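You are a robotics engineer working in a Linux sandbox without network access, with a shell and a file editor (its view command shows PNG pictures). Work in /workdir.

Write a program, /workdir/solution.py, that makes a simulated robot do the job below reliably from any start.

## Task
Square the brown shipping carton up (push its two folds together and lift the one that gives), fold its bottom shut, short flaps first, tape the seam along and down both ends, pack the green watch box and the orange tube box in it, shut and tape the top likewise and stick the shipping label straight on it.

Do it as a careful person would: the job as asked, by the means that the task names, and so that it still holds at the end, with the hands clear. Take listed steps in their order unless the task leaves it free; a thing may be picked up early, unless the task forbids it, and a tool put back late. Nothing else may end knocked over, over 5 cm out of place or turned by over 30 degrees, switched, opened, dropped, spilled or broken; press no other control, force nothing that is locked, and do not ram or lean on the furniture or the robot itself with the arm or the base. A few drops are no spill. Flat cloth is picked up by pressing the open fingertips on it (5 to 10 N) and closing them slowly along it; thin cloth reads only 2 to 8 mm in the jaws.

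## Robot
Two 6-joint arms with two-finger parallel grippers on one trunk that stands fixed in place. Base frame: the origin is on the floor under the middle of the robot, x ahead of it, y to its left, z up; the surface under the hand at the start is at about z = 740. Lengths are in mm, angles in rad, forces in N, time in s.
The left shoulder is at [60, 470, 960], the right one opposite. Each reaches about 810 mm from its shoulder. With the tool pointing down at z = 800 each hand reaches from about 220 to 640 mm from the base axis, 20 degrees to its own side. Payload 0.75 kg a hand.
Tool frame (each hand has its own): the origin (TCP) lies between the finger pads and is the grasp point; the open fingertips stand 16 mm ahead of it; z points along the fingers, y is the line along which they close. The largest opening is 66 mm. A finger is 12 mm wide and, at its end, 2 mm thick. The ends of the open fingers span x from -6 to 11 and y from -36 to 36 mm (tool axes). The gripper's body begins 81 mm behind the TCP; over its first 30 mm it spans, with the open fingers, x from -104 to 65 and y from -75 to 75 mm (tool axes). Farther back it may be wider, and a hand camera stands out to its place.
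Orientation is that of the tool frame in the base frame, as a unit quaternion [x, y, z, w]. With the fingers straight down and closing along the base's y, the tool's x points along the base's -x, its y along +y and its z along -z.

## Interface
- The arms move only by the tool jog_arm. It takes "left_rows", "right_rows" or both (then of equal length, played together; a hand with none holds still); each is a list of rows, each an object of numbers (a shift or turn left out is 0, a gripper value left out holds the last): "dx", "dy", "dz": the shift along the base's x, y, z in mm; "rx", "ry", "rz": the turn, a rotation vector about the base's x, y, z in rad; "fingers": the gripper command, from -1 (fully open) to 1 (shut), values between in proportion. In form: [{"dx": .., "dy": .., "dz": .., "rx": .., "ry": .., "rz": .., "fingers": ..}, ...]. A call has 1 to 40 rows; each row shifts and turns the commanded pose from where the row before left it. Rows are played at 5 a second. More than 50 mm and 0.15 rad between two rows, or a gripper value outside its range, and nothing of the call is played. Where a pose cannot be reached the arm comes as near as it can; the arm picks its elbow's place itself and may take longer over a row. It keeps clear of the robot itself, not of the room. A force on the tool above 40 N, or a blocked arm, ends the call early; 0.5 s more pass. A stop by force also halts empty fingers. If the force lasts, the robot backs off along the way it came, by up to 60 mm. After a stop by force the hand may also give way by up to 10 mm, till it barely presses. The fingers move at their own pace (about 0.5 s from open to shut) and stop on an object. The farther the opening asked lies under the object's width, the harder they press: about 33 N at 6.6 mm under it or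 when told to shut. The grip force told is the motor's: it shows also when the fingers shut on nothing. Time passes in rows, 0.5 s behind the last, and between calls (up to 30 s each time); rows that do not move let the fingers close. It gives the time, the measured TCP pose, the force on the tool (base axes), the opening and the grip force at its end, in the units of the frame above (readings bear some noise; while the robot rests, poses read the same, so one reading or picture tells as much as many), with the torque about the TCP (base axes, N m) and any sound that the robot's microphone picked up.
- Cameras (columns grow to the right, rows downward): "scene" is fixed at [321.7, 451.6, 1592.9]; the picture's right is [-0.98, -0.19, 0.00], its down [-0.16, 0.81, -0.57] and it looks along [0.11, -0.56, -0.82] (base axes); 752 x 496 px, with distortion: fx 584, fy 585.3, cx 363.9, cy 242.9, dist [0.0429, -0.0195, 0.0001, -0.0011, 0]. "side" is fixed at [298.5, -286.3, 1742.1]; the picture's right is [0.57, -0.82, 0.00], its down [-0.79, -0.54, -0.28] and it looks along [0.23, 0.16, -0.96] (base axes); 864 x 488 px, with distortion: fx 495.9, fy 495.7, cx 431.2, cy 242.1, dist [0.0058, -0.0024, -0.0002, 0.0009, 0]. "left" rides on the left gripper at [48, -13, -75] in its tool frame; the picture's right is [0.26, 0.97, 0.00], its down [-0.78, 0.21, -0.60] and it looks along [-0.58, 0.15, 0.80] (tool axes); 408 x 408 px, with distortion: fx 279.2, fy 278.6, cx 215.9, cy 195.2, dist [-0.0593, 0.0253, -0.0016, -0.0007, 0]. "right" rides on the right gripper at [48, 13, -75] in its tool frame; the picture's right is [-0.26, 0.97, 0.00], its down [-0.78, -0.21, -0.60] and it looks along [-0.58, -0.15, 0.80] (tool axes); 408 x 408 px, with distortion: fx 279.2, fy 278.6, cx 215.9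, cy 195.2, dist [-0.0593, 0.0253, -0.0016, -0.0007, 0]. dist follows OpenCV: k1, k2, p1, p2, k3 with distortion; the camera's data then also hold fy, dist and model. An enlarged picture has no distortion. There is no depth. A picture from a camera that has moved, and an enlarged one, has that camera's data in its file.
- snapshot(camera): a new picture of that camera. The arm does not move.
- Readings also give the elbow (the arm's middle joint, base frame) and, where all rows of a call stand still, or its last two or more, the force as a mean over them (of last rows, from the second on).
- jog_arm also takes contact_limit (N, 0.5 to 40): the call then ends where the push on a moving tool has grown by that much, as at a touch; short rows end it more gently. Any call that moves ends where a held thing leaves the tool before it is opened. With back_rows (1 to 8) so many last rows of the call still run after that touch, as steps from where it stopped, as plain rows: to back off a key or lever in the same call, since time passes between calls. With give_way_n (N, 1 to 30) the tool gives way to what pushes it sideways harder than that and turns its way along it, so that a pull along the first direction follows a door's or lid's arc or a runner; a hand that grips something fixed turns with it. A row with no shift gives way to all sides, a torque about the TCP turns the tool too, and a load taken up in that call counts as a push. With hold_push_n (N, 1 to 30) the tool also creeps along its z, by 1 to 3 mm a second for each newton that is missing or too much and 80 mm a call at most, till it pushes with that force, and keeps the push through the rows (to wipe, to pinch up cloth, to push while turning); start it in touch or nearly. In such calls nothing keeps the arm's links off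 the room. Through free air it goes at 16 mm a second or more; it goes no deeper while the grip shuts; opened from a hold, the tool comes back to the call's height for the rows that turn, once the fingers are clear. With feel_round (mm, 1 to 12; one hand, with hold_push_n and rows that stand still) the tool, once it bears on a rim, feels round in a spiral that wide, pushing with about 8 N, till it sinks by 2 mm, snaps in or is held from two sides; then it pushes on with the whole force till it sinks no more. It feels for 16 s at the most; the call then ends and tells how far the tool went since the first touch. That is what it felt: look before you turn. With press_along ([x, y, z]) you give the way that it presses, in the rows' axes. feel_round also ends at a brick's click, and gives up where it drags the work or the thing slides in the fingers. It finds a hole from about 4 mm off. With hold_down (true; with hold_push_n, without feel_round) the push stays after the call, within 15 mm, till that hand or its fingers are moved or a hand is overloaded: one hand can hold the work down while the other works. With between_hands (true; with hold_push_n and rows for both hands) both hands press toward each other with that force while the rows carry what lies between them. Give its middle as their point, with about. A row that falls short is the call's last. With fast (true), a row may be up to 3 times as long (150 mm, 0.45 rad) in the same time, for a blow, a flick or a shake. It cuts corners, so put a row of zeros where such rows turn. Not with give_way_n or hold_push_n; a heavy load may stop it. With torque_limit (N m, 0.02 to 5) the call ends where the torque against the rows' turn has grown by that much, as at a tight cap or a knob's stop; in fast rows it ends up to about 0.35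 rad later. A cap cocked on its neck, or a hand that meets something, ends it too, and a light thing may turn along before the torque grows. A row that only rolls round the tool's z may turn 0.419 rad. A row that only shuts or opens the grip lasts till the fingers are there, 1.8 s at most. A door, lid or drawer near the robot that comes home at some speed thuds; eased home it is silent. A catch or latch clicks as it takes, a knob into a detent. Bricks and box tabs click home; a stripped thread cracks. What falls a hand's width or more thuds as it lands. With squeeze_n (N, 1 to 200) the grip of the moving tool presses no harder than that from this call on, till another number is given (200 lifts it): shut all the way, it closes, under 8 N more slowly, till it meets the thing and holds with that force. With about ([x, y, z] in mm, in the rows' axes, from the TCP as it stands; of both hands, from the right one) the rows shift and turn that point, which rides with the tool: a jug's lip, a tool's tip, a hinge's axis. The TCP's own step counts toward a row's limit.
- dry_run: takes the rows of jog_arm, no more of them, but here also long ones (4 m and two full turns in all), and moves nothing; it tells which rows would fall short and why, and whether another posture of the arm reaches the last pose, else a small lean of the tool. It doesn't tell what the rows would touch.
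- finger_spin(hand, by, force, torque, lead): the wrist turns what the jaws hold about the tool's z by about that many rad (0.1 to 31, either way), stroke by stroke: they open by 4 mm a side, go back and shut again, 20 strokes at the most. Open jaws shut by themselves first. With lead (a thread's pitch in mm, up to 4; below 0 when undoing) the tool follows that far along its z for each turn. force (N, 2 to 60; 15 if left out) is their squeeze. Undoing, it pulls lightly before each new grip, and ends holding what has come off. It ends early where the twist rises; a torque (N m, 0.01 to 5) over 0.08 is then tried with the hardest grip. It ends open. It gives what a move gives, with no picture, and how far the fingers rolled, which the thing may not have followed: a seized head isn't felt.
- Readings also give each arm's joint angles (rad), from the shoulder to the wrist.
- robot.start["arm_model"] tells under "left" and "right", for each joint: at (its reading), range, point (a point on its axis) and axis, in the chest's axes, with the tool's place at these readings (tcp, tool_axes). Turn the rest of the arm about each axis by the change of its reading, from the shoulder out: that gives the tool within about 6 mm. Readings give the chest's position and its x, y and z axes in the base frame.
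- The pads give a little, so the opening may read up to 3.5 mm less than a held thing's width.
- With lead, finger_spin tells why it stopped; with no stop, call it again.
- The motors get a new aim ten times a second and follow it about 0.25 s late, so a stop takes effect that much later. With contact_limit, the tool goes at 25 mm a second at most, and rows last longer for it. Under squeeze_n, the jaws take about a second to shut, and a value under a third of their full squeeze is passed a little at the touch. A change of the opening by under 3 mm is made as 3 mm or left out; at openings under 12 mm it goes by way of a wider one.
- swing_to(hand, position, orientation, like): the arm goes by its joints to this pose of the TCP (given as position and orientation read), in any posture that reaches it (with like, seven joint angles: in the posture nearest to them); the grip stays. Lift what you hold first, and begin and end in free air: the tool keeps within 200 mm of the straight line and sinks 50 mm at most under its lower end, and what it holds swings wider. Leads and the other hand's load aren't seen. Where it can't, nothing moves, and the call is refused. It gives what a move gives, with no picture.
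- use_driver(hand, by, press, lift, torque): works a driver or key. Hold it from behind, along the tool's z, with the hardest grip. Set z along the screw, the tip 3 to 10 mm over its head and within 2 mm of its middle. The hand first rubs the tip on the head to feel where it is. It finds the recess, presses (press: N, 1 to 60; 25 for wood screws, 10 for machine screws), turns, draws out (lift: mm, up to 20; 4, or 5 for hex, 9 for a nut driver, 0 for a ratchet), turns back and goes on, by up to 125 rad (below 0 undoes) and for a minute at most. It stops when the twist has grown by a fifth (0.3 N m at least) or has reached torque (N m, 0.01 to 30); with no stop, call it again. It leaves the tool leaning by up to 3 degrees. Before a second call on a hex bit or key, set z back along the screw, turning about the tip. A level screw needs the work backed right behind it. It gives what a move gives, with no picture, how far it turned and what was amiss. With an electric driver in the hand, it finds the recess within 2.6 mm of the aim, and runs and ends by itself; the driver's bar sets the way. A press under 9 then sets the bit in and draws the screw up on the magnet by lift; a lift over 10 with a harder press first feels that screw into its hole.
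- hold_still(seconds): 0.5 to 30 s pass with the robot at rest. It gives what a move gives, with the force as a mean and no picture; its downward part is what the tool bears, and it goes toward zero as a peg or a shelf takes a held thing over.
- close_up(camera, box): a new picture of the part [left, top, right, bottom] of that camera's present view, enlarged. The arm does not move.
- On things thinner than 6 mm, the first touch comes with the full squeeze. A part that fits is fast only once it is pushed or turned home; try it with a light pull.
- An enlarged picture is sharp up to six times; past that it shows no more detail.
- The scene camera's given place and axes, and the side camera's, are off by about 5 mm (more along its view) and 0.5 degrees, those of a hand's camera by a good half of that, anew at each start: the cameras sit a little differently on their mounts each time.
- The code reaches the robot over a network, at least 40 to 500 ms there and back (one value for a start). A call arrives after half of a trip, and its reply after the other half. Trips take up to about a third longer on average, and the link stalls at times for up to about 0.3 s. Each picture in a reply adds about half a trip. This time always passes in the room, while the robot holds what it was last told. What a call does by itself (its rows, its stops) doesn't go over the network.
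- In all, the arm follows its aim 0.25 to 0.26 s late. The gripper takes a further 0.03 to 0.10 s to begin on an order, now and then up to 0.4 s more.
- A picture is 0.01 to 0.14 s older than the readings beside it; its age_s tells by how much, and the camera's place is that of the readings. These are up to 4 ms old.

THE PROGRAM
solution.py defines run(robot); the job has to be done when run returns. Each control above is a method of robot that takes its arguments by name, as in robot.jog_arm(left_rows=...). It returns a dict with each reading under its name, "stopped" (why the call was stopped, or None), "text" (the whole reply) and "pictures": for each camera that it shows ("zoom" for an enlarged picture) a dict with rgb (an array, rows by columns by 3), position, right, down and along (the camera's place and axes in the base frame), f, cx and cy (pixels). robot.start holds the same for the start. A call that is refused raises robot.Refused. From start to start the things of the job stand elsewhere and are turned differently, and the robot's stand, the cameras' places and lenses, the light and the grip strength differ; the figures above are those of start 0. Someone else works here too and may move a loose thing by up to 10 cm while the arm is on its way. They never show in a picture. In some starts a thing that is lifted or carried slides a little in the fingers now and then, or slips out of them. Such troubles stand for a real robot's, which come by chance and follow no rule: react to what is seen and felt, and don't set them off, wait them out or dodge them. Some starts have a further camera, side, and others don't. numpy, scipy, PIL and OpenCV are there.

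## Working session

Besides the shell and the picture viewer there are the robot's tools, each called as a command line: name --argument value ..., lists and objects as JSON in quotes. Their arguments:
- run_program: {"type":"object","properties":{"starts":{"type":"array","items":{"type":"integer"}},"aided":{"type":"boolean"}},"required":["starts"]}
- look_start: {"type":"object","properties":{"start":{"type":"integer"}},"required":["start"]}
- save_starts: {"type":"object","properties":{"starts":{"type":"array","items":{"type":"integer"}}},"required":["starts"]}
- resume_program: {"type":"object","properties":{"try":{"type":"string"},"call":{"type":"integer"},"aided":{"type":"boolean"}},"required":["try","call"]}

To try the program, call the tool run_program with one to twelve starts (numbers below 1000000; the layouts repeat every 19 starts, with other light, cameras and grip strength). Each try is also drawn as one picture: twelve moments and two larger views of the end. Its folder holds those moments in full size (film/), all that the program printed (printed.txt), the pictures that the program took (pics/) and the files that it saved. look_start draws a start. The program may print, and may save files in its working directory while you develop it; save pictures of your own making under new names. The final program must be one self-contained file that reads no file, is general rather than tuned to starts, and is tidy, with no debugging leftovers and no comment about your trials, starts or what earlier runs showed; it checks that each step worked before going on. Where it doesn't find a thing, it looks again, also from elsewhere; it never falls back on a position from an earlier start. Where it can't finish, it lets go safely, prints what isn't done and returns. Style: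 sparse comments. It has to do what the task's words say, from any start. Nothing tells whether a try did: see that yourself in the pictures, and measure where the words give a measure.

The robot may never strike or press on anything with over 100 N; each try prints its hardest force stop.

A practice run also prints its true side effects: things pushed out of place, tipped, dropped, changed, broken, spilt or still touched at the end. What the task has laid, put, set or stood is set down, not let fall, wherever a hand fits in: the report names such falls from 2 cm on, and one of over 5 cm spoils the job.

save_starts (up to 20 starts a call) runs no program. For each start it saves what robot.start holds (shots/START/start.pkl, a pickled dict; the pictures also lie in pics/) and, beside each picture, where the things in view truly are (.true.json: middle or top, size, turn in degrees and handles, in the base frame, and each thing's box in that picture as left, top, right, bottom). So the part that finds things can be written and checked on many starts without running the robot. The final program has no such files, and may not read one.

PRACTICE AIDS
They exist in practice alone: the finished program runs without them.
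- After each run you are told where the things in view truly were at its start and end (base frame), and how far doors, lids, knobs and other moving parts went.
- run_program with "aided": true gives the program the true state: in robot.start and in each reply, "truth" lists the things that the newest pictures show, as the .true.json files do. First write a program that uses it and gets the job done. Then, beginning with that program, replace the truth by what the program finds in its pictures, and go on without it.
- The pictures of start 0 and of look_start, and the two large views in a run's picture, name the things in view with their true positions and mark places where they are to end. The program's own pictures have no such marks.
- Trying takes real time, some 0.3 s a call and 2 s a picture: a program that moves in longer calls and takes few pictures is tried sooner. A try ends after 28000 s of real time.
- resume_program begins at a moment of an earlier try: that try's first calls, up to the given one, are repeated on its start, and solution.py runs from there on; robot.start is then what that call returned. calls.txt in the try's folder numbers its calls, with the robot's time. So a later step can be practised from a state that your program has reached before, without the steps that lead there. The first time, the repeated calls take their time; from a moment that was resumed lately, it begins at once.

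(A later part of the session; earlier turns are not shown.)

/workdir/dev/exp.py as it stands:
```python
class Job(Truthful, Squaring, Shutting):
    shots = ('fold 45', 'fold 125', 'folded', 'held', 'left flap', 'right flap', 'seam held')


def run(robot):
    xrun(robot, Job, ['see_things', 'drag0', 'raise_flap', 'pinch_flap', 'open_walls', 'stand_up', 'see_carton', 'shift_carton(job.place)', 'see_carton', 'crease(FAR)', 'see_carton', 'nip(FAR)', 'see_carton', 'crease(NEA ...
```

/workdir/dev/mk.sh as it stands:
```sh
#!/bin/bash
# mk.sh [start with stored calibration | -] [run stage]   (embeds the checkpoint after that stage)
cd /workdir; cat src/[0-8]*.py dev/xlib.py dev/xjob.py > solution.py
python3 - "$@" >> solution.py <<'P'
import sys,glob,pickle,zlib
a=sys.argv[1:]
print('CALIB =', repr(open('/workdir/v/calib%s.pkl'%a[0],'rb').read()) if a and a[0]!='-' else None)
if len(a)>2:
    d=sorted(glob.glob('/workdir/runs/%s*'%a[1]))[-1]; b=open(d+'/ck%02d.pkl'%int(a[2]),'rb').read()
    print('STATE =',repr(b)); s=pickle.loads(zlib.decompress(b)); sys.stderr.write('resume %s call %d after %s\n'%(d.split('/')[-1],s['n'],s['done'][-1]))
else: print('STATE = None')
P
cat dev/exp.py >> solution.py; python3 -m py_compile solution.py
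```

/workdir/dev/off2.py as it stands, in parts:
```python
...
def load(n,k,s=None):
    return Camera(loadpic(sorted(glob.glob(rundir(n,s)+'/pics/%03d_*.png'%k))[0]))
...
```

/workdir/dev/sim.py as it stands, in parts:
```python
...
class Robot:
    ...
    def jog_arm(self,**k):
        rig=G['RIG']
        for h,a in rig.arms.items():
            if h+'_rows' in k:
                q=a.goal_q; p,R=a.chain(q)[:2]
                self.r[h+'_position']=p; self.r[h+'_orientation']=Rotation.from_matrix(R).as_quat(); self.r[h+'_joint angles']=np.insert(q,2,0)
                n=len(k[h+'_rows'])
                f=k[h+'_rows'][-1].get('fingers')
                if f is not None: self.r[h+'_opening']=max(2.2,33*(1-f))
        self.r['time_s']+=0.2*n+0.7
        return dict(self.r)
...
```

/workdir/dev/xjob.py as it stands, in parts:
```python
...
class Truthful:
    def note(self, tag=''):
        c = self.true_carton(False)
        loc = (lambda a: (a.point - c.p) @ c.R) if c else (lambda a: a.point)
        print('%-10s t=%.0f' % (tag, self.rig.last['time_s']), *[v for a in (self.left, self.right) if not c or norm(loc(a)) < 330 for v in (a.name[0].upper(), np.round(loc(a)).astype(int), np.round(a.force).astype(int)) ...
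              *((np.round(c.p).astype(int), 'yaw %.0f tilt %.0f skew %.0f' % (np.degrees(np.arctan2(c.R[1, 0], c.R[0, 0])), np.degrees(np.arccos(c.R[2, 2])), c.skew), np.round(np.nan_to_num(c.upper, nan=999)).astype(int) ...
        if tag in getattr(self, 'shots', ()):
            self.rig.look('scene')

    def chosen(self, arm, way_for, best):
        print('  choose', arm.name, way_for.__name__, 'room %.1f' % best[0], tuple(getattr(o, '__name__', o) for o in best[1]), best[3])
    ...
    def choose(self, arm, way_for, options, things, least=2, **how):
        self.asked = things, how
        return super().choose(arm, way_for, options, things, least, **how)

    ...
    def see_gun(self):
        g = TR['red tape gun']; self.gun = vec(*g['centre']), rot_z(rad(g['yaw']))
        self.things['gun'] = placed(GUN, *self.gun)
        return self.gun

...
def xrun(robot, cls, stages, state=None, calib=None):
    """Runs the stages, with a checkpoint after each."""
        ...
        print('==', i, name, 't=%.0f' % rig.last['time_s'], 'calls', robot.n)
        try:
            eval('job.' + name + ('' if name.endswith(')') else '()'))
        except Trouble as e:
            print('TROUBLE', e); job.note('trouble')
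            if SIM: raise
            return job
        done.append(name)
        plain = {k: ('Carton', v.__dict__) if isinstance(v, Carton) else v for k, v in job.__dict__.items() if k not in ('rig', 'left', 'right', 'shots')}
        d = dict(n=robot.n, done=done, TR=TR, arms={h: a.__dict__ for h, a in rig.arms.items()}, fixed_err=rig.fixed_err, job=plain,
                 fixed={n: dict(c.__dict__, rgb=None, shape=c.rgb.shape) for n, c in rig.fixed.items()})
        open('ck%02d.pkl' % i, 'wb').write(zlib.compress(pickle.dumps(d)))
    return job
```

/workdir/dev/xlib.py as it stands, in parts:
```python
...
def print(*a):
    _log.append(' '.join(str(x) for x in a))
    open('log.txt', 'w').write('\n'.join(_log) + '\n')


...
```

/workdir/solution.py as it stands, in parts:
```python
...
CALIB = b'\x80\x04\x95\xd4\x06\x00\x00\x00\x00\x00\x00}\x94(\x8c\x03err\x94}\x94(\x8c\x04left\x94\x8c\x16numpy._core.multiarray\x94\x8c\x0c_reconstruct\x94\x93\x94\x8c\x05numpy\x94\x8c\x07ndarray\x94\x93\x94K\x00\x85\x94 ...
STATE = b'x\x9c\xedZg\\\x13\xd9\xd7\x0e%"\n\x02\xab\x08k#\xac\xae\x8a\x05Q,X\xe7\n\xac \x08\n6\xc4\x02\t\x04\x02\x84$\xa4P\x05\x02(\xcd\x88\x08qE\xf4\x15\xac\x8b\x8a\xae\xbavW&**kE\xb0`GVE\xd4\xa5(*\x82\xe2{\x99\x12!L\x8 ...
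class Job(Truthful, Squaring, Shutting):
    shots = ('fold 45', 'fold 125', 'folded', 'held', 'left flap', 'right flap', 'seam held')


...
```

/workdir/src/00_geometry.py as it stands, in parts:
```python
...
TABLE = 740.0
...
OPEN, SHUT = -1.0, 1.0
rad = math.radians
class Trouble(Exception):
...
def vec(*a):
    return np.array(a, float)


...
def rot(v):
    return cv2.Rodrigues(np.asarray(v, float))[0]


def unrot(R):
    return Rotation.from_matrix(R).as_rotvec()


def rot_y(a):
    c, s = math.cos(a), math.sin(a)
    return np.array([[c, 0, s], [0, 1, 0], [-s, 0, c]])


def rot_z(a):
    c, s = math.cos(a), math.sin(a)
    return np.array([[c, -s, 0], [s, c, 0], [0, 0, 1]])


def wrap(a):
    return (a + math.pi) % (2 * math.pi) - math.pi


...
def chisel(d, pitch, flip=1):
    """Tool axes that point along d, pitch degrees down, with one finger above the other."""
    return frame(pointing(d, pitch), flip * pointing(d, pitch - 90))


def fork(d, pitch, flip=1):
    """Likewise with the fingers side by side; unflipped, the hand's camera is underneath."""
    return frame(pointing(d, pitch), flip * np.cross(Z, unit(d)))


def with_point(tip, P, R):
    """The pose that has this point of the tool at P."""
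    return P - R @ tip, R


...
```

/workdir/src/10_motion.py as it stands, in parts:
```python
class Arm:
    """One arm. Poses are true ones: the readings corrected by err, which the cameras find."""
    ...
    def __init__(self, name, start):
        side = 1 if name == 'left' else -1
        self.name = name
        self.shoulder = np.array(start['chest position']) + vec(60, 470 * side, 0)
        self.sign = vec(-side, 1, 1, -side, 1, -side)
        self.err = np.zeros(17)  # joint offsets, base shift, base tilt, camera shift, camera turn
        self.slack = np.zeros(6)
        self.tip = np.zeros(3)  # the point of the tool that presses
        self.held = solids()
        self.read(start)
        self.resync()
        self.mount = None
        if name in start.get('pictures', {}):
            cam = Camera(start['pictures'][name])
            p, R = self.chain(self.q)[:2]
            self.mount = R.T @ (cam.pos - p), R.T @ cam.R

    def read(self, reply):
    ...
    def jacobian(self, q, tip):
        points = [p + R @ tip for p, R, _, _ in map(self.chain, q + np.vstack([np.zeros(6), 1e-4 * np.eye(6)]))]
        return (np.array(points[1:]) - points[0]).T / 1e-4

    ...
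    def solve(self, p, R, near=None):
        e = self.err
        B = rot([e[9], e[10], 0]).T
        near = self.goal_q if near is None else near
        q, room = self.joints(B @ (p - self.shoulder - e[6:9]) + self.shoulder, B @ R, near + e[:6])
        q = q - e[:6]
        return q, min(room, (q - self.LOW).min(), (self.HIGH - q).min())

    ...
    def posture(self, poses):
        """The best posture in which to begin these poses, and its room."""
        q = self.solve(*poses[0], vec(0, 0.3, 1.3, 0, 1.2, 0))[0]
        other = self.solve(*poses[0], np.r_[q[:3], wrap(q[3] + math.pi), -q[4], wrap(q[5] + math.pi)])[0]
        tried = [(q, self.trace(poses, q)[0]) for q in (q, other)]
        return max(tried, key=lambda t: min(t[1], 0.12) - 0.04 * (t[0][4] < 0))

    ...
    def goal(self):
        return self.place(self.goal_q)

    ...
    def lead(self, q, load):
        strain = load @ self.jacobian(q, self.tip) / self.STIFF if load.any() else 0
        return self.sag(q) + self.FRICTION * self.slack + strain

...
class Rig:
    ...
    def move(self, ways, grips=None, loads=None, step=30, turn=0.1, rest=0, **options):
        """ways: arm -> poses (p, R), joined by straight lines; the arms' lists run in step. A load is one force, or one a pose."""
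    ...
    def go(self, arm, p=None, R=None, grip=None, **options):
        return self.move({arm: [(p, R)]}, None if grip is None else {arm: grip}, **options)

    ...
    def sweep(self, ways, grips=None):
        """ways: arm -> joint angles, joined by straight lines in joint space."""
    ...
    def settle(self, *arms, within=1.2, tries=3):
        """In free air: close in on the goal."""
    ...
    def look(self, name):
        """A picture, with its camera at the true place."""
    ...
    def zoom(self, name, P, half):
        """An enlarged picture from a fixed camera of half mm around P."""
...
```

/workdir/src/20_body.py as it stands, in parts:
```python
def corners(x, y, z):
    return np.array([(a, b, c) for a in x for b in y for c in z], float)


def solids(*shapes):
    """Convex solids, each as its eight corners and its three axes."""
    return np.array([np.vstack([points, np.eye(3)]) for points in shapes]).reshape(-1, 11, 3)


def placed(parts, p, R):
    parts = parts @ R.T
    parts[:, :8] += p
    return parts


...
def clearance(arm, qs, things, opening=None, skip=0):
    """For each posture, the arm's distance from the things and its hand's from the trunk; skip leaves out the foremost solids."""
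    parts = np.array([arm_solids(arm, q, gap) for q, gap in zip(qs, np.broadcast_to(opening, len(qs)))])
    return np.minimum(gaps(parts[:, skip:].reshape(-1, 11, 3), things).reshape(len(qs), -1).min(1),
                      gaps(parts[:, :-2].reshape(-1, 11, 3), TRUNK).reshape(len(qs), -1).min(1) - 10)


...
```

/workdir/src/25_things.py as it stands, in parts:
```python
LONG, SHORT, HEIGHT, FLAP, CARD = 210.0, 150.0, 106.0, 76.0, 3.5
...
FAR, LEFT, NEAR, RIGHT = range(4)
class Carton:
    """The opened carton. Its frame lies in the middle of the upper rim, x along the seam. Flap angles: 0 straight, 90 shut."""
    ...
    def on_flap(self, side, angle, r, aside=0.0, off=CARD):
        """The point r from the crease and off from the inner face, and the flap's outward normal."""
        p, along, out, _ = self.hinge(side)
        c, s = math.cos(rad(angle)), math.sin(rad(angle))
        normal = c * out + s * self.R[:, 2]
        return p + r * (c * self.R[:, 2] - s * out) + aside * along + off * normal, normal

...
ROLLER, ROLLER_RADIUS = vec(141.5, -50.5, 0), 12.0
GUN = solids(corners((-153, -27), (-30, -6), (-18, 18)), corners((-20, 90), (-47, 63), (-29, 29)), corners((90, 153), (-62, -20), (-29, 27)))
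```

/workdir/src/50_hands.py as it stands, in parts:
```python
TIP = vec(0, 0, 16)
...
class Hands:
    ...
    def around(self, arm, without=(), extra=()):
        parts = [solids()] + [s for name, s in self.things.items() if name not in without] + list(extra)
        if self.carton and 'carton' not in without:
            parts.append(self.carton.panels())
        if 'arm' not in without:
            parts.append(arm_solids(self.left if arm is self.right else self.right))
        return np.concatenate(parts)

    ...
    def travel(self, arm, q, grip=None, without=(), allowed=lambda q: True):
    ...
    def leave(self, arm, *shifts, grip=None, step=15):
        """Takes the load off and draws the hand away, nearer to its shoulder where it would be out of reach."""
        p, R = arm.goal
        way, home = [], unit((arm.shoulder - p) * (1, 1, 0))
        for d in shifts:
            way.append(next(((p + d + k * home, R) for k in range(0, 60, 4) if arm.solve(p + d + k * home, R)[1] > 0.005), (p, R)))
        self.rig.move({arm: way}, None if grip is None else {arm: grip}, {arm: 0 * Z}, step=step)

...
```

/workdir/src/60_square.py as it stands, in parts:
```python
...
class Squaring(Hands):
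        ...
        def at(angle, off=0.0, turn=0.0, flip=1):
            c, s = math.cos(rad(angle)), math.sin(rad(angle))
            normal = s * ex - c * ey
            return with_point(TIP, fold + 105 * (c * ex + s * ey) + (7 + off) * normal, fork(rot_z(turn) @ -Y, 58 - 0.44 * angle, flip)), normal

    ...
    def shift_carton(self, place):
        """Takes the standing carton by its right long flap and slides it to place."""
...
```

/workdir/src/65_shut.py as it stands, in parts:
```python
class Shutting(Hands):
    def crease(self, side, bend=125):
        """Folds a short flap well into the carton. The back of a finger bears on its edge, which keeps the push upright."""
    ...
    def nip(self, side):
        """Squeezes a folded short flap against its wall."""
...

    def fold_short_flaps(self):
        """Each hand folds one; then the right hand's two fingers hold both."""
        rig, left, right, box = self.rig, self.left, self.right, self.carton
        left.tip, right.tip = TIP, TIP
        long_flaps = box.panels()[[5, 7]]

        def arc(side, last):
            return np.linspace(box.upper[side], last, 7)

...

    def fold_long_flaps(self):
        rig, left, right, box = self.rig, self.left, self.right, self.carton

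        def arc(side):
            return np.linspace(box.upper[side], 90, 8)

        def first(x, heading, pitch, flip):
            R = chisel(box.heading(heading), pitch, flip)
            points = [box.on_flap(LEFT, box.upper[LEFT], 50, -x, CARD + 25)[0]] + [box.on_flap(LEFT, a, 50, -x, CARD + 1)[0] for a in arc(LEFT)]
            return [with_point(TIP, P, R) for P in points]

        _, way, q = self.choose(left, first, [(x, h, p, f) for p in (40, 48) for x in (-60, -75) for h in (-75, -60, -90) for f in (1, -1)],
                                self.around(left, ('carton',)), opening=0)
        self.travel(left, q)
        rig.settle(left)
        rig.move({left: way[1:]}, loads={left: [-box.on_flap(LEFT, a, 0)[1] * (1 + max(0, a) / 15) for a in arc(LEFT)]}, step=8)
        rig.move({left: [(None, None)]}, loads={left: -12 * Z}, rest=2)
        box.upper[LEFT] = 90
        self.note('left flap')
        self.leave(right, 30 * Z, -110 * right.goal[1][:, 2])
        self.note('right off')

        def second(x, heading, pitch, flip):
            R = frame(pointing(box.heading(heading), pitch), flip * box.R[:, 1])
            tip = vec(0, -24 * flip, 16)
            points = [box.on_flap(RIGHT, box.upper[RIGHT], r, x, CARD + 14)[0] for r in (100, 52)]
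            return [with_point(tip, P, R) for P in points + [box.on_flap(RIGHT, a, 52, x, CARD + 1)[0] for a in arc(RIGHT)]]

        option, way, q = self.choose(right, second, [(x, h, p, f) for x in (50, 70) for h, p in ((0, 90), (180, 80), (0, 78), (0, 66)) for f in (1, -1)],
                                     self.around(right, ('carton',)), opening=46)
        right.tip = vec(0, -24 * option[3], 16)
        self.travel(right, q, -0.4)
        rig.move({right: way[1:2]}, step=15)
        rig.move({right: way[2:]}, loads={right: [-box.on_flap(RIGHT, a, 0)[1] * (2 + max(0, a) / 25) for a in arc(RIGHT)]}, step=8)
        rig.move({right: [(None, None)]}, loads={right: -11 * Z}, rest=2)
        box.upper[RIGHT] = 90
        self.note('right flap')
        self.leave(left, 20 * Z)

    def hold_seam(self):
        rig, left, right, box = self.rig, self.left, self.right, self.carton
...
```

```bash
cd /workdir && awk '/^CALIB/{f=1;next} f' runs/030_start0/solution.py | cut -c1-260
```

```text
def run(robot):
    rig=xrig(robot,CALIB); L,Rr=rig.left,rig.right
    g=TR.setdefault('red tape gun',dict(centre=[495,-510,769],yaw=10)); G0=rot_z(rad(g['yaw'])); c0=vec(*g['centre'])
    grip=vec(-52,-18,-8); RT=fork(X,54)   # tool in gun frame
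    ROLLER=vec(141.5,-50.5,0)
    def tool(P,G): return P+G@(grip-ROLLER),G@RT
    def up(phi): return rot_y(rad(phi))@rot(X*math.pi/2)
    def st(tag):
        p,R=Rr.pose; G=R@RT.T; t=TR['red tape gun']
        d=lambda a,b:np.round(np.array(a)-b).tolist()
        print(tag,'roller',p+G@(ROLLER-grip),'phi %.0f'%-np.degrees(np.arctan2(G[2,0],G[0,0])),'ctr off',d(t['centre'],p-G@grip),'h off',d(t.get('handles',[[0,0,0]])[0],p+G@(vec(-93.4,-17,0)-grip)),'F',Rr.force,'T',np.round(rig.last['right_torque'],2).tolist()
    P0=c0+G0@ROLLER; y=-250
    way=[tool(P0+150*Z,G0),tool(P0,G0),tool(P0+200*Z,G0)]
    way2=[tool(vec(450,y,900),up(70)),tool(vec(450,y,764),up(70)),tool(vec(340,y,764),up(70)),tool(vec(340,y,764),up(95)),tool(vec(340,y,764),up(143))]
    RL=chisel(-Y,50); L.tip=vec(0,0,16)
    begin(rig,{Rr:way,L:[tip_pose(vec(430,-90,850),RL,L.tip),tip_pose(vec(430,-90,748),RL,L.tip)]},{Rr:OPEN,L:SHUT})
    rig.move({Rr:[tool(P0+40*Z,G0)],L:[tip_pose(vec(430,-90,760),RL,L.tip)]}); rig.settle(Rr,L)
    rig.move({Rr:[way[1]]},step=10); rig.settle(Rr); st('at')
    rig.go(Rr,grip=SHUT,rest=4); st('shut')
    Rr.tip=RT.T@(vec(10,0,0)-grip)
    rig.move({Rr:[tool(P0+30*Z,G0),tool(P0+250*Z,G0)]},loads={Rr:3*Z},rest=3); st('lifted')
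    begin(rig,{Rr:way2}); st('upright'); rig.look('scene')
    rig.move({L:[tip_pose(vec(430,-90,748),RL,L.tip)]},loads={L:-15*Z})
    Rr.tip=RT.T@(ROLLER-grip)
    for phi,f,x0,x1 in ((70,16,470,400),(45,8,470,400),(22,8,475,420),(105,10,440,385),(70,10,390,460)):
        rig.move({Rr:[tool(vec(x0,y,790),up(phi))]},loads={Rr:3*Z}); rig.settle(Rr)
        rig.move({Rr:[tool(vec(x0,y,764),up(phi))]},step=6)
        rig.move({Rr:[(None,None)]},loads={Rr:(1-f)*Z},rest=6); st('press %d %d'%(phi,f))
        rig.move({Rr:[tool(vec(x1,y,764),up(phi))]},step=5); st('moved')
        rig.move({Rr:[tool(vec(x1,y,800),up(phi))]},loads={Rr:3*Z},step=8); st('up')
        rig.zoom('scene',vec(420,y,770),110)
```

View /workdir/v/a.png

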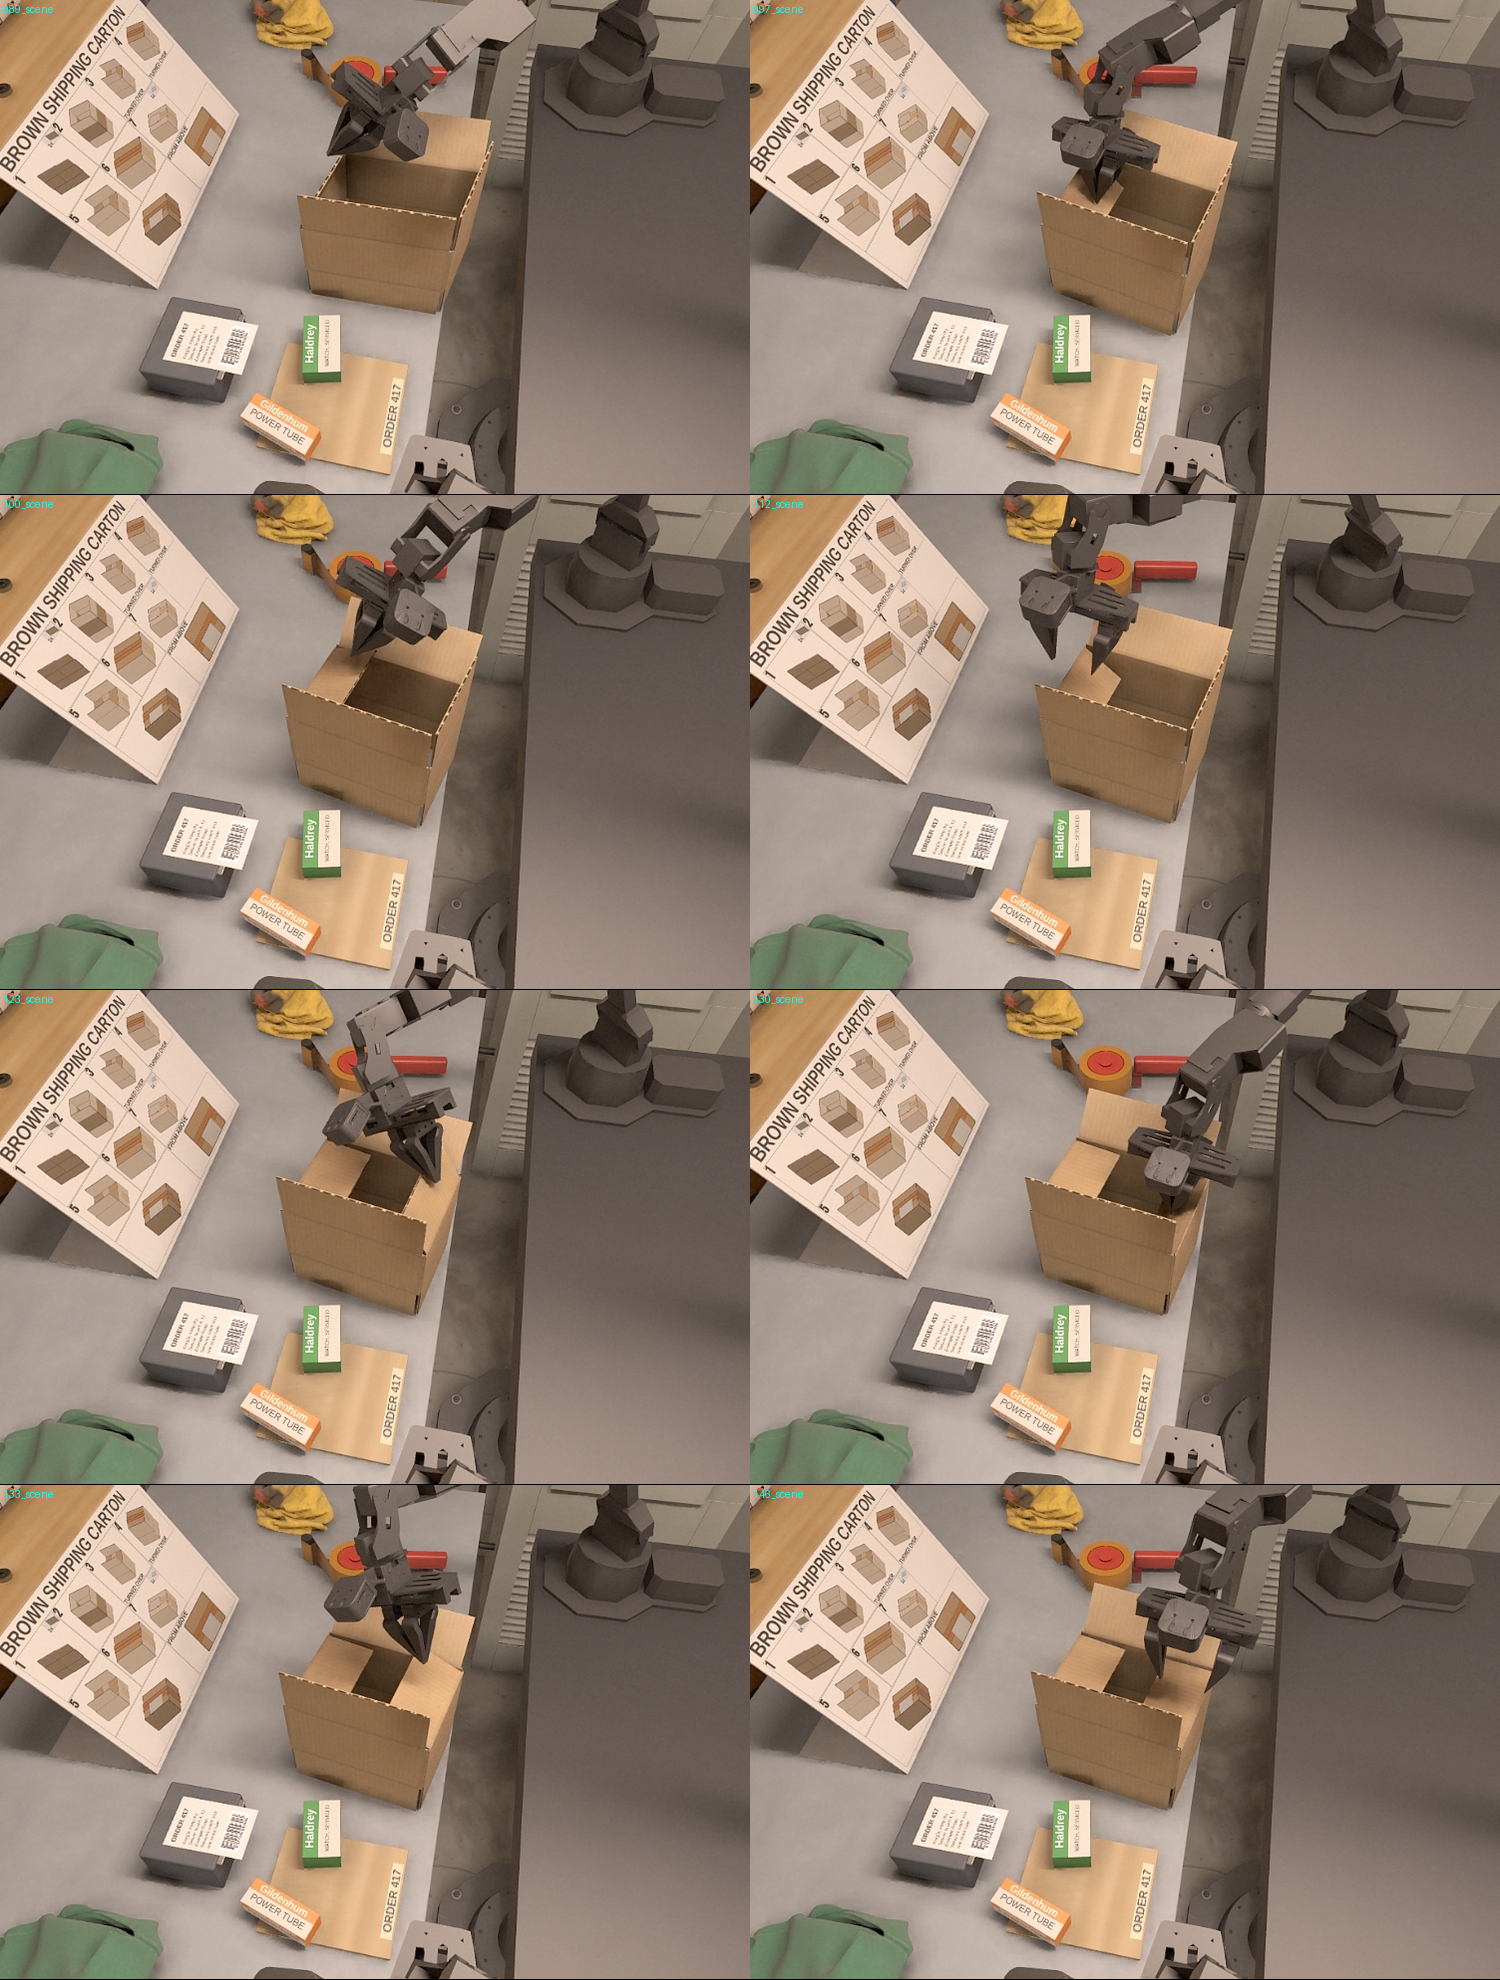

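```bash
cd /workdir && python3 - <<'E'
import re
s=open('src/10_motion.py').read()
s=s.replace("""        self.held = solids()
""","""        self.held = solids()
        self.weight = 0.0, np.zeros(3)  # of what it holds, and where that bears
""")
s=s.replace("""        strain = load @ self.jacobian(q, self.tip) / self.STIFF if load.any() else 0
""","""        strain = sum(f @ self.jacobian(q, at) for f, at in ((load, self.tip), (self.weight[0] * Z, self.weight[1])) if f.any()) / self.STIFF
""")
open('src/10_motion.py','w').write(s)
s=open('src/65_shut.py').read()
s=s[:s.index('    def fold_short_flaps')]
s+='''    def fold_long_flaps(self):
        """The hands push the long flaps against each other, so that the carton stays put."""
        rig, left, right, box = self.rig, self.left, self.right, self.carton
        sides, r = {left: LEFT, right: RIGHT}, 54
        start = box.upper[[LEFT, RIGHT]]
        even = max(45, start.max())
        bends = np.linspace(0, even - start.min(), 9)
        angles = np.vstack([np.minimum(start + bends[:, None], even), np.linspace((even, even), (90, 90), 5)[1:]]).T
        ways, loads = {}, {}
        for (arm, side), turning in zip(sides.items(), angles):
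            sign = 1 if arm is left else -1

            def push(heading, flip):
                return [with_point(TIP, box.on_flap(side, a, r, 8 if arm is left else 22, CARD + off)[0],
                                   chisel(box.heading(-sign * (90 - heading)), np.clip(a + 48, 8, 35 if arm is left else 42), flip))
                        for a, off in [(turning[0], 22)] + [(a, 1) for a in turning]]

            option, ways[arm], q = self.choose(arm, push, [(h, f) for h in ((12, 25) if arm is left else (0, -12, 12)) for f in (1, -1)],
                                               self.around(arm, ('carton', 'arm')), opening=0)
            loads[arm] = [-box.on_flap(side, a, 0)[1] * (30 + 2.7 * (a - turning[0])) / r for a in turning]
            arm.tip = TIP
            self.travel(arm, q, SHUT)
            if arm is left:
                self.palm = option
        rig.settle(left, right)
        for i in range(len(angles[0])):
            rig.move({arm: [way[1 + i]] for arm, way in ways.items()}, loads={arm: f[i] for arm, f in loads.items()}, step=8)
            self.note('fold %d %d' % tuple(angles[:, i]))
        rig.move({left: [(None, None)], right: [(None, None)]}, loads={left: -6 * Z, right: -10 * Z}, rest=2)
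        box.upper[[LEFT, RIGHT]] = 90
        self.note('folded')

    def hold_seam(self):
        """The back of the left finger slides across the seam and holds both flaps."""
        rig, left, right, box = self.rig, self.left, self.right, self.carton
        heading, flip = self.palm

        def palm(y, pitch, up):
            return with_point(TIP, box.at(-8, y, CARD + 2 + up), chisel(box.heading(heading - 90), pitch, flip))

        rig.move({left: [palm(15, 31, 4), palm(-22, 31, 4), palm(-22, 35, 0)]}, loads={left: [-5 * Z, -5 * Z, -14 * Z]}, step=6, rest=2)
        self.note('palm')
        self.leave(right, 20 * Z, 60 * Z - 60 * box.R[:, 1])
        self.note('seam held')
'''
open('src/65_shut.py','w').write(s)
open('src/70_tape.py','w').write('''

GUN_GRIP, GUN_HOLD = vec(-52, -18, -8), fork(X, 54)  # the handle's end bears on the gripper, so the gun cannot swing


def gun_pose(roller, G):
    return roller + G @ (GUN_GRIP - ROLLER), G @ GUN_HOLD


class Taping(Hands):
    def tape_path(self):
        """Poses of the hand along the tape's way, and the inward direction at each."""
        box, leg, way = self.carton, 52, []
        end, top = LONG / 2 + CARD, CARD
        steps = [(end, -leg, 0, 82, 25), (end, -leg, 0, 82, 0), (end, top, 0, 80, 0)]
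        steps += [(end, top, a, 80 - a / 9, 0) for a in (30, 60, 90)] + [(50, top, 90, 62, 0), (-end, top, 90, 38, 0)]
        steps += [(-end, top, a, 38 - (a - 90) / 9, 0) for a in (120, 150, 180)] + [(-end, -leg, 180, 28, 0)]
        for x, z, a, tilt, off in steps:
            n = box.R @ vec(math.cos(rad(a)), 0, math.sin(rad(a)))
            way.append((gun_pose(box.at(x, 0, z) + (ROLLER_RADIUS + off) * n, box.R @ rot_y(rad(tilt)) @ rot(X * math.pi / 2)), -n))
        return [w[0] for w in way], [w[1] for w in way]

    def take_gun(self):
        rig, right = self.rig, self.right
        centre, G = self.see_gun()
        way = [gun_pose(centre + G @ ROLLER + up * Z, G) for up in (130, 40, 0, 30, 200)]
        q, room = right.posture(way)
        self.travel(right, q, OPEN)
        rig.move({right: way[1:2]})
        rig.settle(right)
        rig.move({right: way[2:3]}, step=10)
        rig.settle(right)
        rig.go(right, grip=SHUT, rest=4)
        if not 17 < right.opening < 27:
            raise Trouble('the tape gun was missed')
        right.held = placed(GUN, -GUN_HOLD.T @ GUN_GRIP, GUN_HOLD.T)
        right.weight = 4.0, GUN_HOLD.T @ (vec(10, 0, 0) - GUN_GRIP)
        right.tip = GUN_HOLD.T @ (ROLLER - GUN_GRIP)
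        del self.things['gun']
        rig.move({right: way[3:4]}, step=10)
        rig.sweep({right: [right.solve(*way[4])[0]]})
        self.note('gun')

    def lay_tape(self):
        rig, left, right, box = self.rig, self.left, self.right, self.carton
        way, inward = self.tape_path()
        q, room = right.posture(way)
        print('room', room, q)
        self.travel(right, q)
        rig.settle(right)
        self.note('ready')
        for i in range(1, len(way)):
            rig.move({right: [way[i]]}, loads={right: inward[i] * (4 + 3 * abs(inward[i][2]))}, step=6, turn=0.05, rest=2 * (i == 1))
            self.note('tape %d' % i)
            if i == 6:
                rig.move({left: [(left.goal[0] + box.R @ vec(0, 66, 0), None)]}, loads={left: -12 * Z}, step=8)
                self.note('aside')
        for tilt in (40, 50, 60):
            p, R = right.goal
            rig.move({right: [gun_pose(p + R @ right.tip, box.R @ rot_y(rad(tilt)) @ rot(X * math.pi / 2))]}, turn=0.04)
            self.note('cut %d' % tilt)
        self.leave(right, -25 * box.R[:, 0], -30 * box.R[:, 0] + 100 * Z)
        self.note('taped')
''')
s=open('dev/xjob.py').read()
s=s.replace("""        if tag in getattr(self, 'shots', ()):
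            self.rig.look('scene')""","""        if tag in getattr(self, 'shots', ()):
            self.rig.look('scene')
        if tag in getattr(self, 'zooms', ()):
            for n in self.rig.fixed: self.rig.zoom(n, self.carton.p, 190)""")
s=s.replace("('rig', 'left', 'right', 'shots')","('rig', 'left', 'right', 'shots', 'asked')")
open('dev/xjob.py','w').write(s)
open('dev/exp.py','w').write('''class Job(Truthful, Squaring, Shutting, Taping):
    shots = ('folded', 'seam held')
    zooms = ('tape 1', 'tape 6', 'tape 11', 'taped')


def run(robot):
    xrun(robot, Job, ['see_things', 'drag0', 'raise_flap', 'pinch_flap', 'open_walls', 'stand_up', 'see_carton', 'shift_carton(job.place)', 'see_carton', 'crease(FAR)', 'see_carton', 'nip(FAR)', 'see_carton', 'crease(NEAR)', 'see_carton', 'nip(NEAR)', 'see_carton',
    'fold_long_flaps', 'see_carton', 'hold_seam', 'take_gun', 'see_carton', 'lay_tape'], STATE, CALIB)
''')
E
dev/mk.sh 0 039 16 && python3 dev/sim.py 0 2>&1 | cut -c1-200 | grep -v "^fold\|^tape" | tail -30
```

```text
== 17 fold_long_flaps t=0 calls 121
  choose left push room 20.0 (12, -1) [ 0.6  0.4  1.6  1.1  0.8 -0. ]
  choose right push room 20.0 (0, 1) [ 0.2  0.3  2.2  1.8  1.3 -1.1]
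== 18 see_carton t=23 calls 138
seen       t=23 L [-5 21  5] [ 0  0 -1] R [ 19 -21   4] [0 0 0] op 2.2 [408 -72 922] yaw -9 tilt 0 skew 3 [92 90 93 90] [0 1 0 1]
== 19 hold_seam t=23 calls 140
palm       t=27 L [ -8 -22   5] [ 0  0 -1] R [ 19 -21   4] [0 0 0] op 2.2 [408 -72 922] yaw -9 tilt 0 skew 3 [92 90 93 90] [0 1 0 1]
seam held  t=29 L [ -8 -22   5] [ 0  0 -1] R [ 19 -81  65] [0 0 0] op 2.2 [408 -72 922] yaw -9 tilt 0 skew 3 [92 90 93 90] [0 1 0 1]
== 20 take_gun t=29 calls 143
TROUBLE the tape gun was missed
trouble    t=36 L [ -8 -22   5] [ 0  0 -1] op 2.2 [408 -72 922] yaw -9 tilt 0 skew 3 [92 90 93 90] [0 1 0 1]
Traceback (most recent call last):
  File "/workdir/dev/sim.py", line 35, in <module>
    try: G['run'](Robot())
         ~~~~~~~~^^^^^^^^^
  File "solution.py", line 1407, in run
    xrun(robot, Job, ['see_things', 'drag0', 'raise_flap', 'pinch_flap', 'open_walls', 'stand_up', 'see_carton', 'shift_carton(job.place)', 'see_carton', 'crease(FAR)', 'see_carton', 'nip(FAR)', 'see_
    ~~~~^^^^^^^^^^^^^^^^^^^^^^^^^^^^^^^^^^^^^^^^^^^^^^^^^^^^^^^^^^^^^^^^^^^^^^^^^^^^^^^^^^^^^^^^^^^^^^^^^^^^^^^^^^^^^^^^^^^^^^^^^^^^^^^^^^^^^^^^^^^^^^^^^^^^^^^^^^^^^^^^^^^^^^^^^^^^^^^^^^^^^^^^^^^^^^^^
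  File "solution.py", line 1388, in xrun
    eval('job.' + name + ('' if name.endswith(')') else '()'))
    ~~~~^^^^^^^^^^^^^^^^^^^^^^^^^^^^^^^^^^^^^^^^^^^^^^^^^^^^^^
  File "<string>", line 1, in <module>
  File "solution.py", line 1098, in take_gun
    raise Trouble('the tape gun was missed')
sol.Trouble: the tape gun was missedresume 039_start0 call 121 after see_carton
```

```bash
cd /workdir && python3 - <<'E'
s=open('dev/sim.py').read()
s=s.replace("self.r[h+'_opening']=max(2.2,33*(1-f))","self.r[h+'_opening']=max(21.8 if h=='right' and p[1]<-380 and p[2]<800 else 2.2,33*(1-f))")
s=s.replace("try: G['run'](Robot())\n","try: G['run'](Robot())\nexcept G['Trouble'] as e: pass\n")
open('dev/sim.py','w').write(s)
E
python3 dev/sim.py 0 2>&1 | cut -c1-200 | grep -v "^fold\|^tape" | tail -12
```

```text
palm       t=27 L [ -8 -22   5] [ 0  0 -1] R [ 19 -21   4] [0 0 0] op 2.2 [408 -72 922] yaw -9 tilt 0 skew 3 [92 90 93 90] [0 1 0 1]
seam held  t=29 L [ -8 -22   5] [ 0  0 -1] R [ 19 -81  65] [0 0 0] op 2.2 [408 -72 922] yaw -9 tilt 0 skew 3 [92 90 93 90] [0 1 0 1]
== 20 take_gun t=29 calls 143
gun        t=40 L [ -8 -22   5] [ 0  0 -1] op 21.8 [408 -72 922] yaw -9 tilt 0 skew 3 [92 90 93 90] [0 1 0 1]
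== 21 see_carton t=40 calls 149
seen       t=40 L [ -8 -22   5] [ 0  0 -1] op 21.8 [408 -72 922] yaw -9 tilt 0 skew 3 [92 90 93 90] [0 1 0 1]
== 22 lay_tape t=40 calls 151
room -1.2631533132406387 [0.5 0.5 1.  0.8 1.  1.8]
ready      t=45 L [ -8 -22   5] [ 0  0 -1] R [145   0 -52] [0 0 0] op 21.8 [408 -72 922] yaw -9 tilt 0 skew 3 [92 90 93 90] [0 1 0 1]
aside      t=60 L [-8 44  6] [ 0  0 -1] R [50  0 16] [0 0 0] op 21.8 [408 -72 922] yaw -9 tilt 0 skew 3 [92 90 93 90] [0 1 0 1]
TROUBLE the right hand cannot reach [ 281.  -44. 1102.]
trouble    t=60 L [-8 44  6] [ 0  0 -1] R [50  0 16] [0 0 0] op 21.8 [408 -72 922] yaw -9 tilt 0 skew 3 [92 90 93 90] [0 1 0 1]
```

```bash
cd /workdir && cat dev/off2.py | head -50; cat > dev/scan1.py <<'E'
import sys; sys.path.insert(0,'dev')
import pickle, glob
G={}
exec(''.join(open(f).read() for f in sorted(glob.glob('src/[0-8]*.py'))),G); globals().update(G)
np.set_printoptions(precision=2,suppress=True,linewidth=200)
st=pickle.load(open('shots/0/start.pkl','rb'))
R=Arm('right',st); R.held=placed(GUN, -GUN_HOLD.T @ GUN_GRIP, GUN_HOLD.T)
def path(box,t0,t1,t2,t3,t4):
    end,top,leg=LONG/2+CARD,CARD,52
    steps=[(end,-leg,0,84),(end,top,0,84),(end,top,90,t0),(50,top,90,t1),(-40,top,90,t2),(-end,top,90,t3),(-end,top,180,t4),(-end,-leg,180,t4),(-end,-leg,180,55)]
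    return [gun_pose(box.at(x,0,z)+12*box.R@vec(math.cos(rad(a)),0,math.sin(rad(a))),box.R@rot_y(rad(t))@rot(X*math.pi/2)) for x,z,a,t in steps]
def ev(way):
    best=-9,0,0
    q0=R.solve(*way[0], vec(0,0.3,1.3,0,1.2,0))[0]
    q1=R.solve(*way[0], np.r_[q0[:3], wrap(q0[3]+math.pi), -q0[4], wrap(q0[5]+math.pi)])[0]
    for q in (q0,q1):
        lim,s5,qs=9,9,[]
        for (p0,R0),(p1,R1) in zip(way,way[1:]):
            r=unrot(R1@R0.T)
            for t in np.linspace(0,1,5)[1:]:
                q,room=R.solve(p0+t*(p1-p0),rot(t*r)@R0,q); lim=min(lim,room); s5=min(s5,abs(q[4])); qs.append(q)
        sc=min(lim*3,s5)
        if sc>best[0]: best=sc,lim,s5,qs
    return best
if __name__=='__main__':
  for z in (922,853):
    for xc in (370,410,450):
      for yc in (-60,-110,-180):
        out=[]
        for yaw in (-60,-45,-30,-15,0,15,30,45):
            box=Carton(vec(xc,yc,z),rot_z(rad(yaw)))
            b=max((ev(path(box,*t))+(i,) for i,t in enumerate([(84,84,84,70,35),(84,84,70,50,32),(70,55,45,38,30),(55,35,30,28,25),(40,20,20,20,20)])),key=lambda b:b[0])
            c=clearance(R,b[3][::2],solids(corners((200,1100),(-900,900),(300,TABLE))),22).min() if b[0]>0 else 0
            out.append('%5.2f/%d/%3d'%(b[0],b[4],c))
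        print(z,xc,yc,*out)
E
time python3 dev/scan1.py
```

```text
import json,glob,pickle,sys,os
exec(''.join(open(f).read() for f in sorted(glob.glob('/workdir/src/[0-8]*.py'))))
from PIL import Image
np.set_printoptions(precision=1, suppress=True, linewidth=200)
def rundir(n=None,s=None):
    return sorted(glob.glob('/workdir/runs/'+('' if n is None else '%03d'%n)+'*'+('' if s is None else 'start%d'%s)))[-1]
def loadpic(path):
    d=json.load(open(path[:-4]+'.json')); d['rgb']=np.array(Image.open(path).convert('RGB')); return d
def load(n,k,s=None):
    return Camera(loadpic(sorted(glob.glob(rundir(n,s)+'/pics/%03d_*.png'%k))[0]))
def rect(cam,o,ex,ey,xr,yr,s=3,grid=20,g=0.7):
    xs=np.arange(xr[0],xr[1],1/s); ys=np.arange(yr[1],yr[0],-1/s)
    P=np.asarray(o,float)+xs[None,:,None]*np.asarray(ex,float)+ys[:,None,None]*np.asarray(ey,float)
    uv=cam.project(P).astype(np.float32)
    im=cv2.remap(cam.rgb,uv[...,0],uv[...,1],cv2.INTER_LINEAR)
    im=(255*(im/255.)**g).astype(np.uint8)
    if grid:
        o2=im.copy()
        for x in range(int(np.ceil(xr[0]/grid)*grid),int(xr[1]),grid):
            c=int((x-xr[0])*s); cv2.line(o2,(c,0),(c,im.shape[0]),(0,255,255),1); cv2.putText(im,str(x),(c+1,10),0,0.33,(0,0,255))
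        for y in range(int(np.ceil(yr[0]/grid)*grid),int(yr[1]),grid):
            c=int((yr[1]-y)*s); cv2.line(o2,(0,c),(im.shape[1],c),(0,255,255),1); cv2.putText(im,str(y),(1,c-2),0,0.33,(0,0,255))
        im=cv2.addWeighted(im,0.75,o2,0.25,0)
    return im
def save(im,n='a'): Image.fromarray(im).save('/workdir/v/%s.png'%n)
def tile(ims,cols,W,H=None):
    H=H or int(W*0.66); out=np.zeros((H*((len(ims)+cols-1)//cols),W*cols,3),np.uint8)
    for k,a in enumerate(ims):
        s=min(W/a.shape[1],H/a.shape[0]); a=cv2.resize(a,(int(a.shape[1]*s),int(a.shape[0]*s)),interpolation=cv2.INTER_AREA)
        out[(k//cols)*H:(k//cols)*H+a.shape[0],(k%cols)*W:(k%cols)*W+a.shape[1]]=a
    return out
def outline(im,mask,col=(0,255,255)):
    im=np.ascontiguousarray(im); cv2.drawContours(im,cv2.findContours(mask.astype(np.uint8),cv2.RETR_LIST,cv2.CHAIN_APPROX_NONE)[0],-1,col,1); return im
def start(s): return pickle.load(open('/workdir/shots/%d/start.pkl'%s,'rb'))
def truth(s):
    T={}
    for f in glob.glob('/workdir/shots/%d/pics/*.true.json'%s):
        for t in json.load(open(f))['things']: T[t['name'].replace('brown shipping ','')]=t
    return T
class Stub:
    def __init__(self,s): self.start=start(s)
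922 370 -60 -2.43/0/  0 -2.70/1/  0 -2.89/0/  0 -3.32/0/  0  0.05/3/ 46 -3.10/4/  0 -2.12/0/  0 -3.70/0/  0
922 370 -110 -0.41/0/  0 -3.02/0/  0 -3.16/0/  0 -3.52/0/  0 -3.78/0/  0 -3.70/4/  0 -1.10/0/  0 -2.52/0/  0
922 370 -180 -3.24/0/  0 -3.31/0/  0 -3.45/0/  0 -3.65/0/  0  0.08/3/-10 -0.27/0/  0  0.05/0/-37 -1.14/0/  0
922 410 -60 -2.48/0/  0 -2.56/2/  0 -2.82/0/  0 -3.37/0/  0 -4.04/0/  0 -1.84/1/  0 -3.46/0/  0 -5.07/0/  0
922 410 -110 -0.46/0/  0 -2.88/0/  0 -3.12/0/  0 -3.57/0/  0 -4.02/0/  0 -0.82/0/  0 -2.44/0/  0 -3.89/0/  0
922 410 -180 -3.09/1/  0 -3.19/0/  0 -3.44/0/  0  0.09/4/ 50 -3.59/0/  0  0.13/0/-24 -1.28/0/  0 -2.51/0/  0
922 450 -60 -2.63/0/  0 -2.39/0/  0 -2.76/0/  0 -3.42/0/  0 -3.28/4/  0 -3.07/0/  0 -4.90/0/  0 -6.55/0/  0
922 450 -110 -0.61/0/  0 -2.71/3/  0 -3.09/0/  0  0.06/4/ 50 -3.29/4/  0 -2.20/0/  0 -3.88/0/  0 -5.37/0/  0
922 450 -180 -2.92/0/  0 -3.07/0/  0 -3.44/0/  0  0.08/3/ 50 -3.56/4/  0 -1.25/0/  0 -2.73/0/  0 -3.99/0/  0
853 370 -60 -1.81/0/  0 -3.29/3/  0 -3.64/0/  0  0.02/4/ -6  0.06/2/ 10 -1.98/0/  0 -1.02/0/  0 -2.61/0/  0
853 370 -110  0.20/0/ 41 -3.65/1/  0 -3.95/0/  0  0.01/3/  2 -3.79/4/  0 -2.25/0/  0 -0.00/0/  0 -1.42/0/  0
853 370 -180 -3.81/0/  0 -4.04/2/  0  0.15/4/ -6 -4.66/4/  0 -4.21/4/  0 -2.08/0/  0  0.21/0/-96 -0.04/0/  0
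853 410 -60 -1.86/0/  0 -3.17/0/  0 -3.57/0/  0  0.06/4/ -6  0.11/0/ 41 -0.60/0/  0 -2.36/0/  0 -3.97/0/  0
853 410 -110  0.16/0/ 42 -3.54/0/  0 -3.92/0/  0 -4.23/4/  0  0.11/1/ 36  0.11/0/-39 -1.34/0/  0 -2.79/0/  0
853 410 -180 -3.68/0/  0 -3.95/0/  0  0.07/4/ -6  0.03/2/ 30  0.08/0/-22  0.09/0/-63 -0.19/0/  0 -1.41/0/  0
853 450 -60 -2.02/0/  0 -3.02/0/  0 -3.51/0/  0  0.14/4/ -6 -0.09/1/  0 -1.97/0/  0 -3.80/0/  0 -5.45/0/  0
853 450 -110  0.00/0/ 42 -3.41/0/  0 -3.89/0/  0  0.06/2/ 30 -2.62/0/  0 -1.10/0/  0 -2.78/0/  0 -4.27/0/  0
853 450 -180 -3.53/1/  0 -3.84/0/  0  0.06/3/ 11 -3.82/4/  0 -2.45/0/  0 -0.15/0/  0 -1.63/0/  0 -2.89/0/  0
real	0m2.955s
user	0m3.124s
sys	0m0.028s
```

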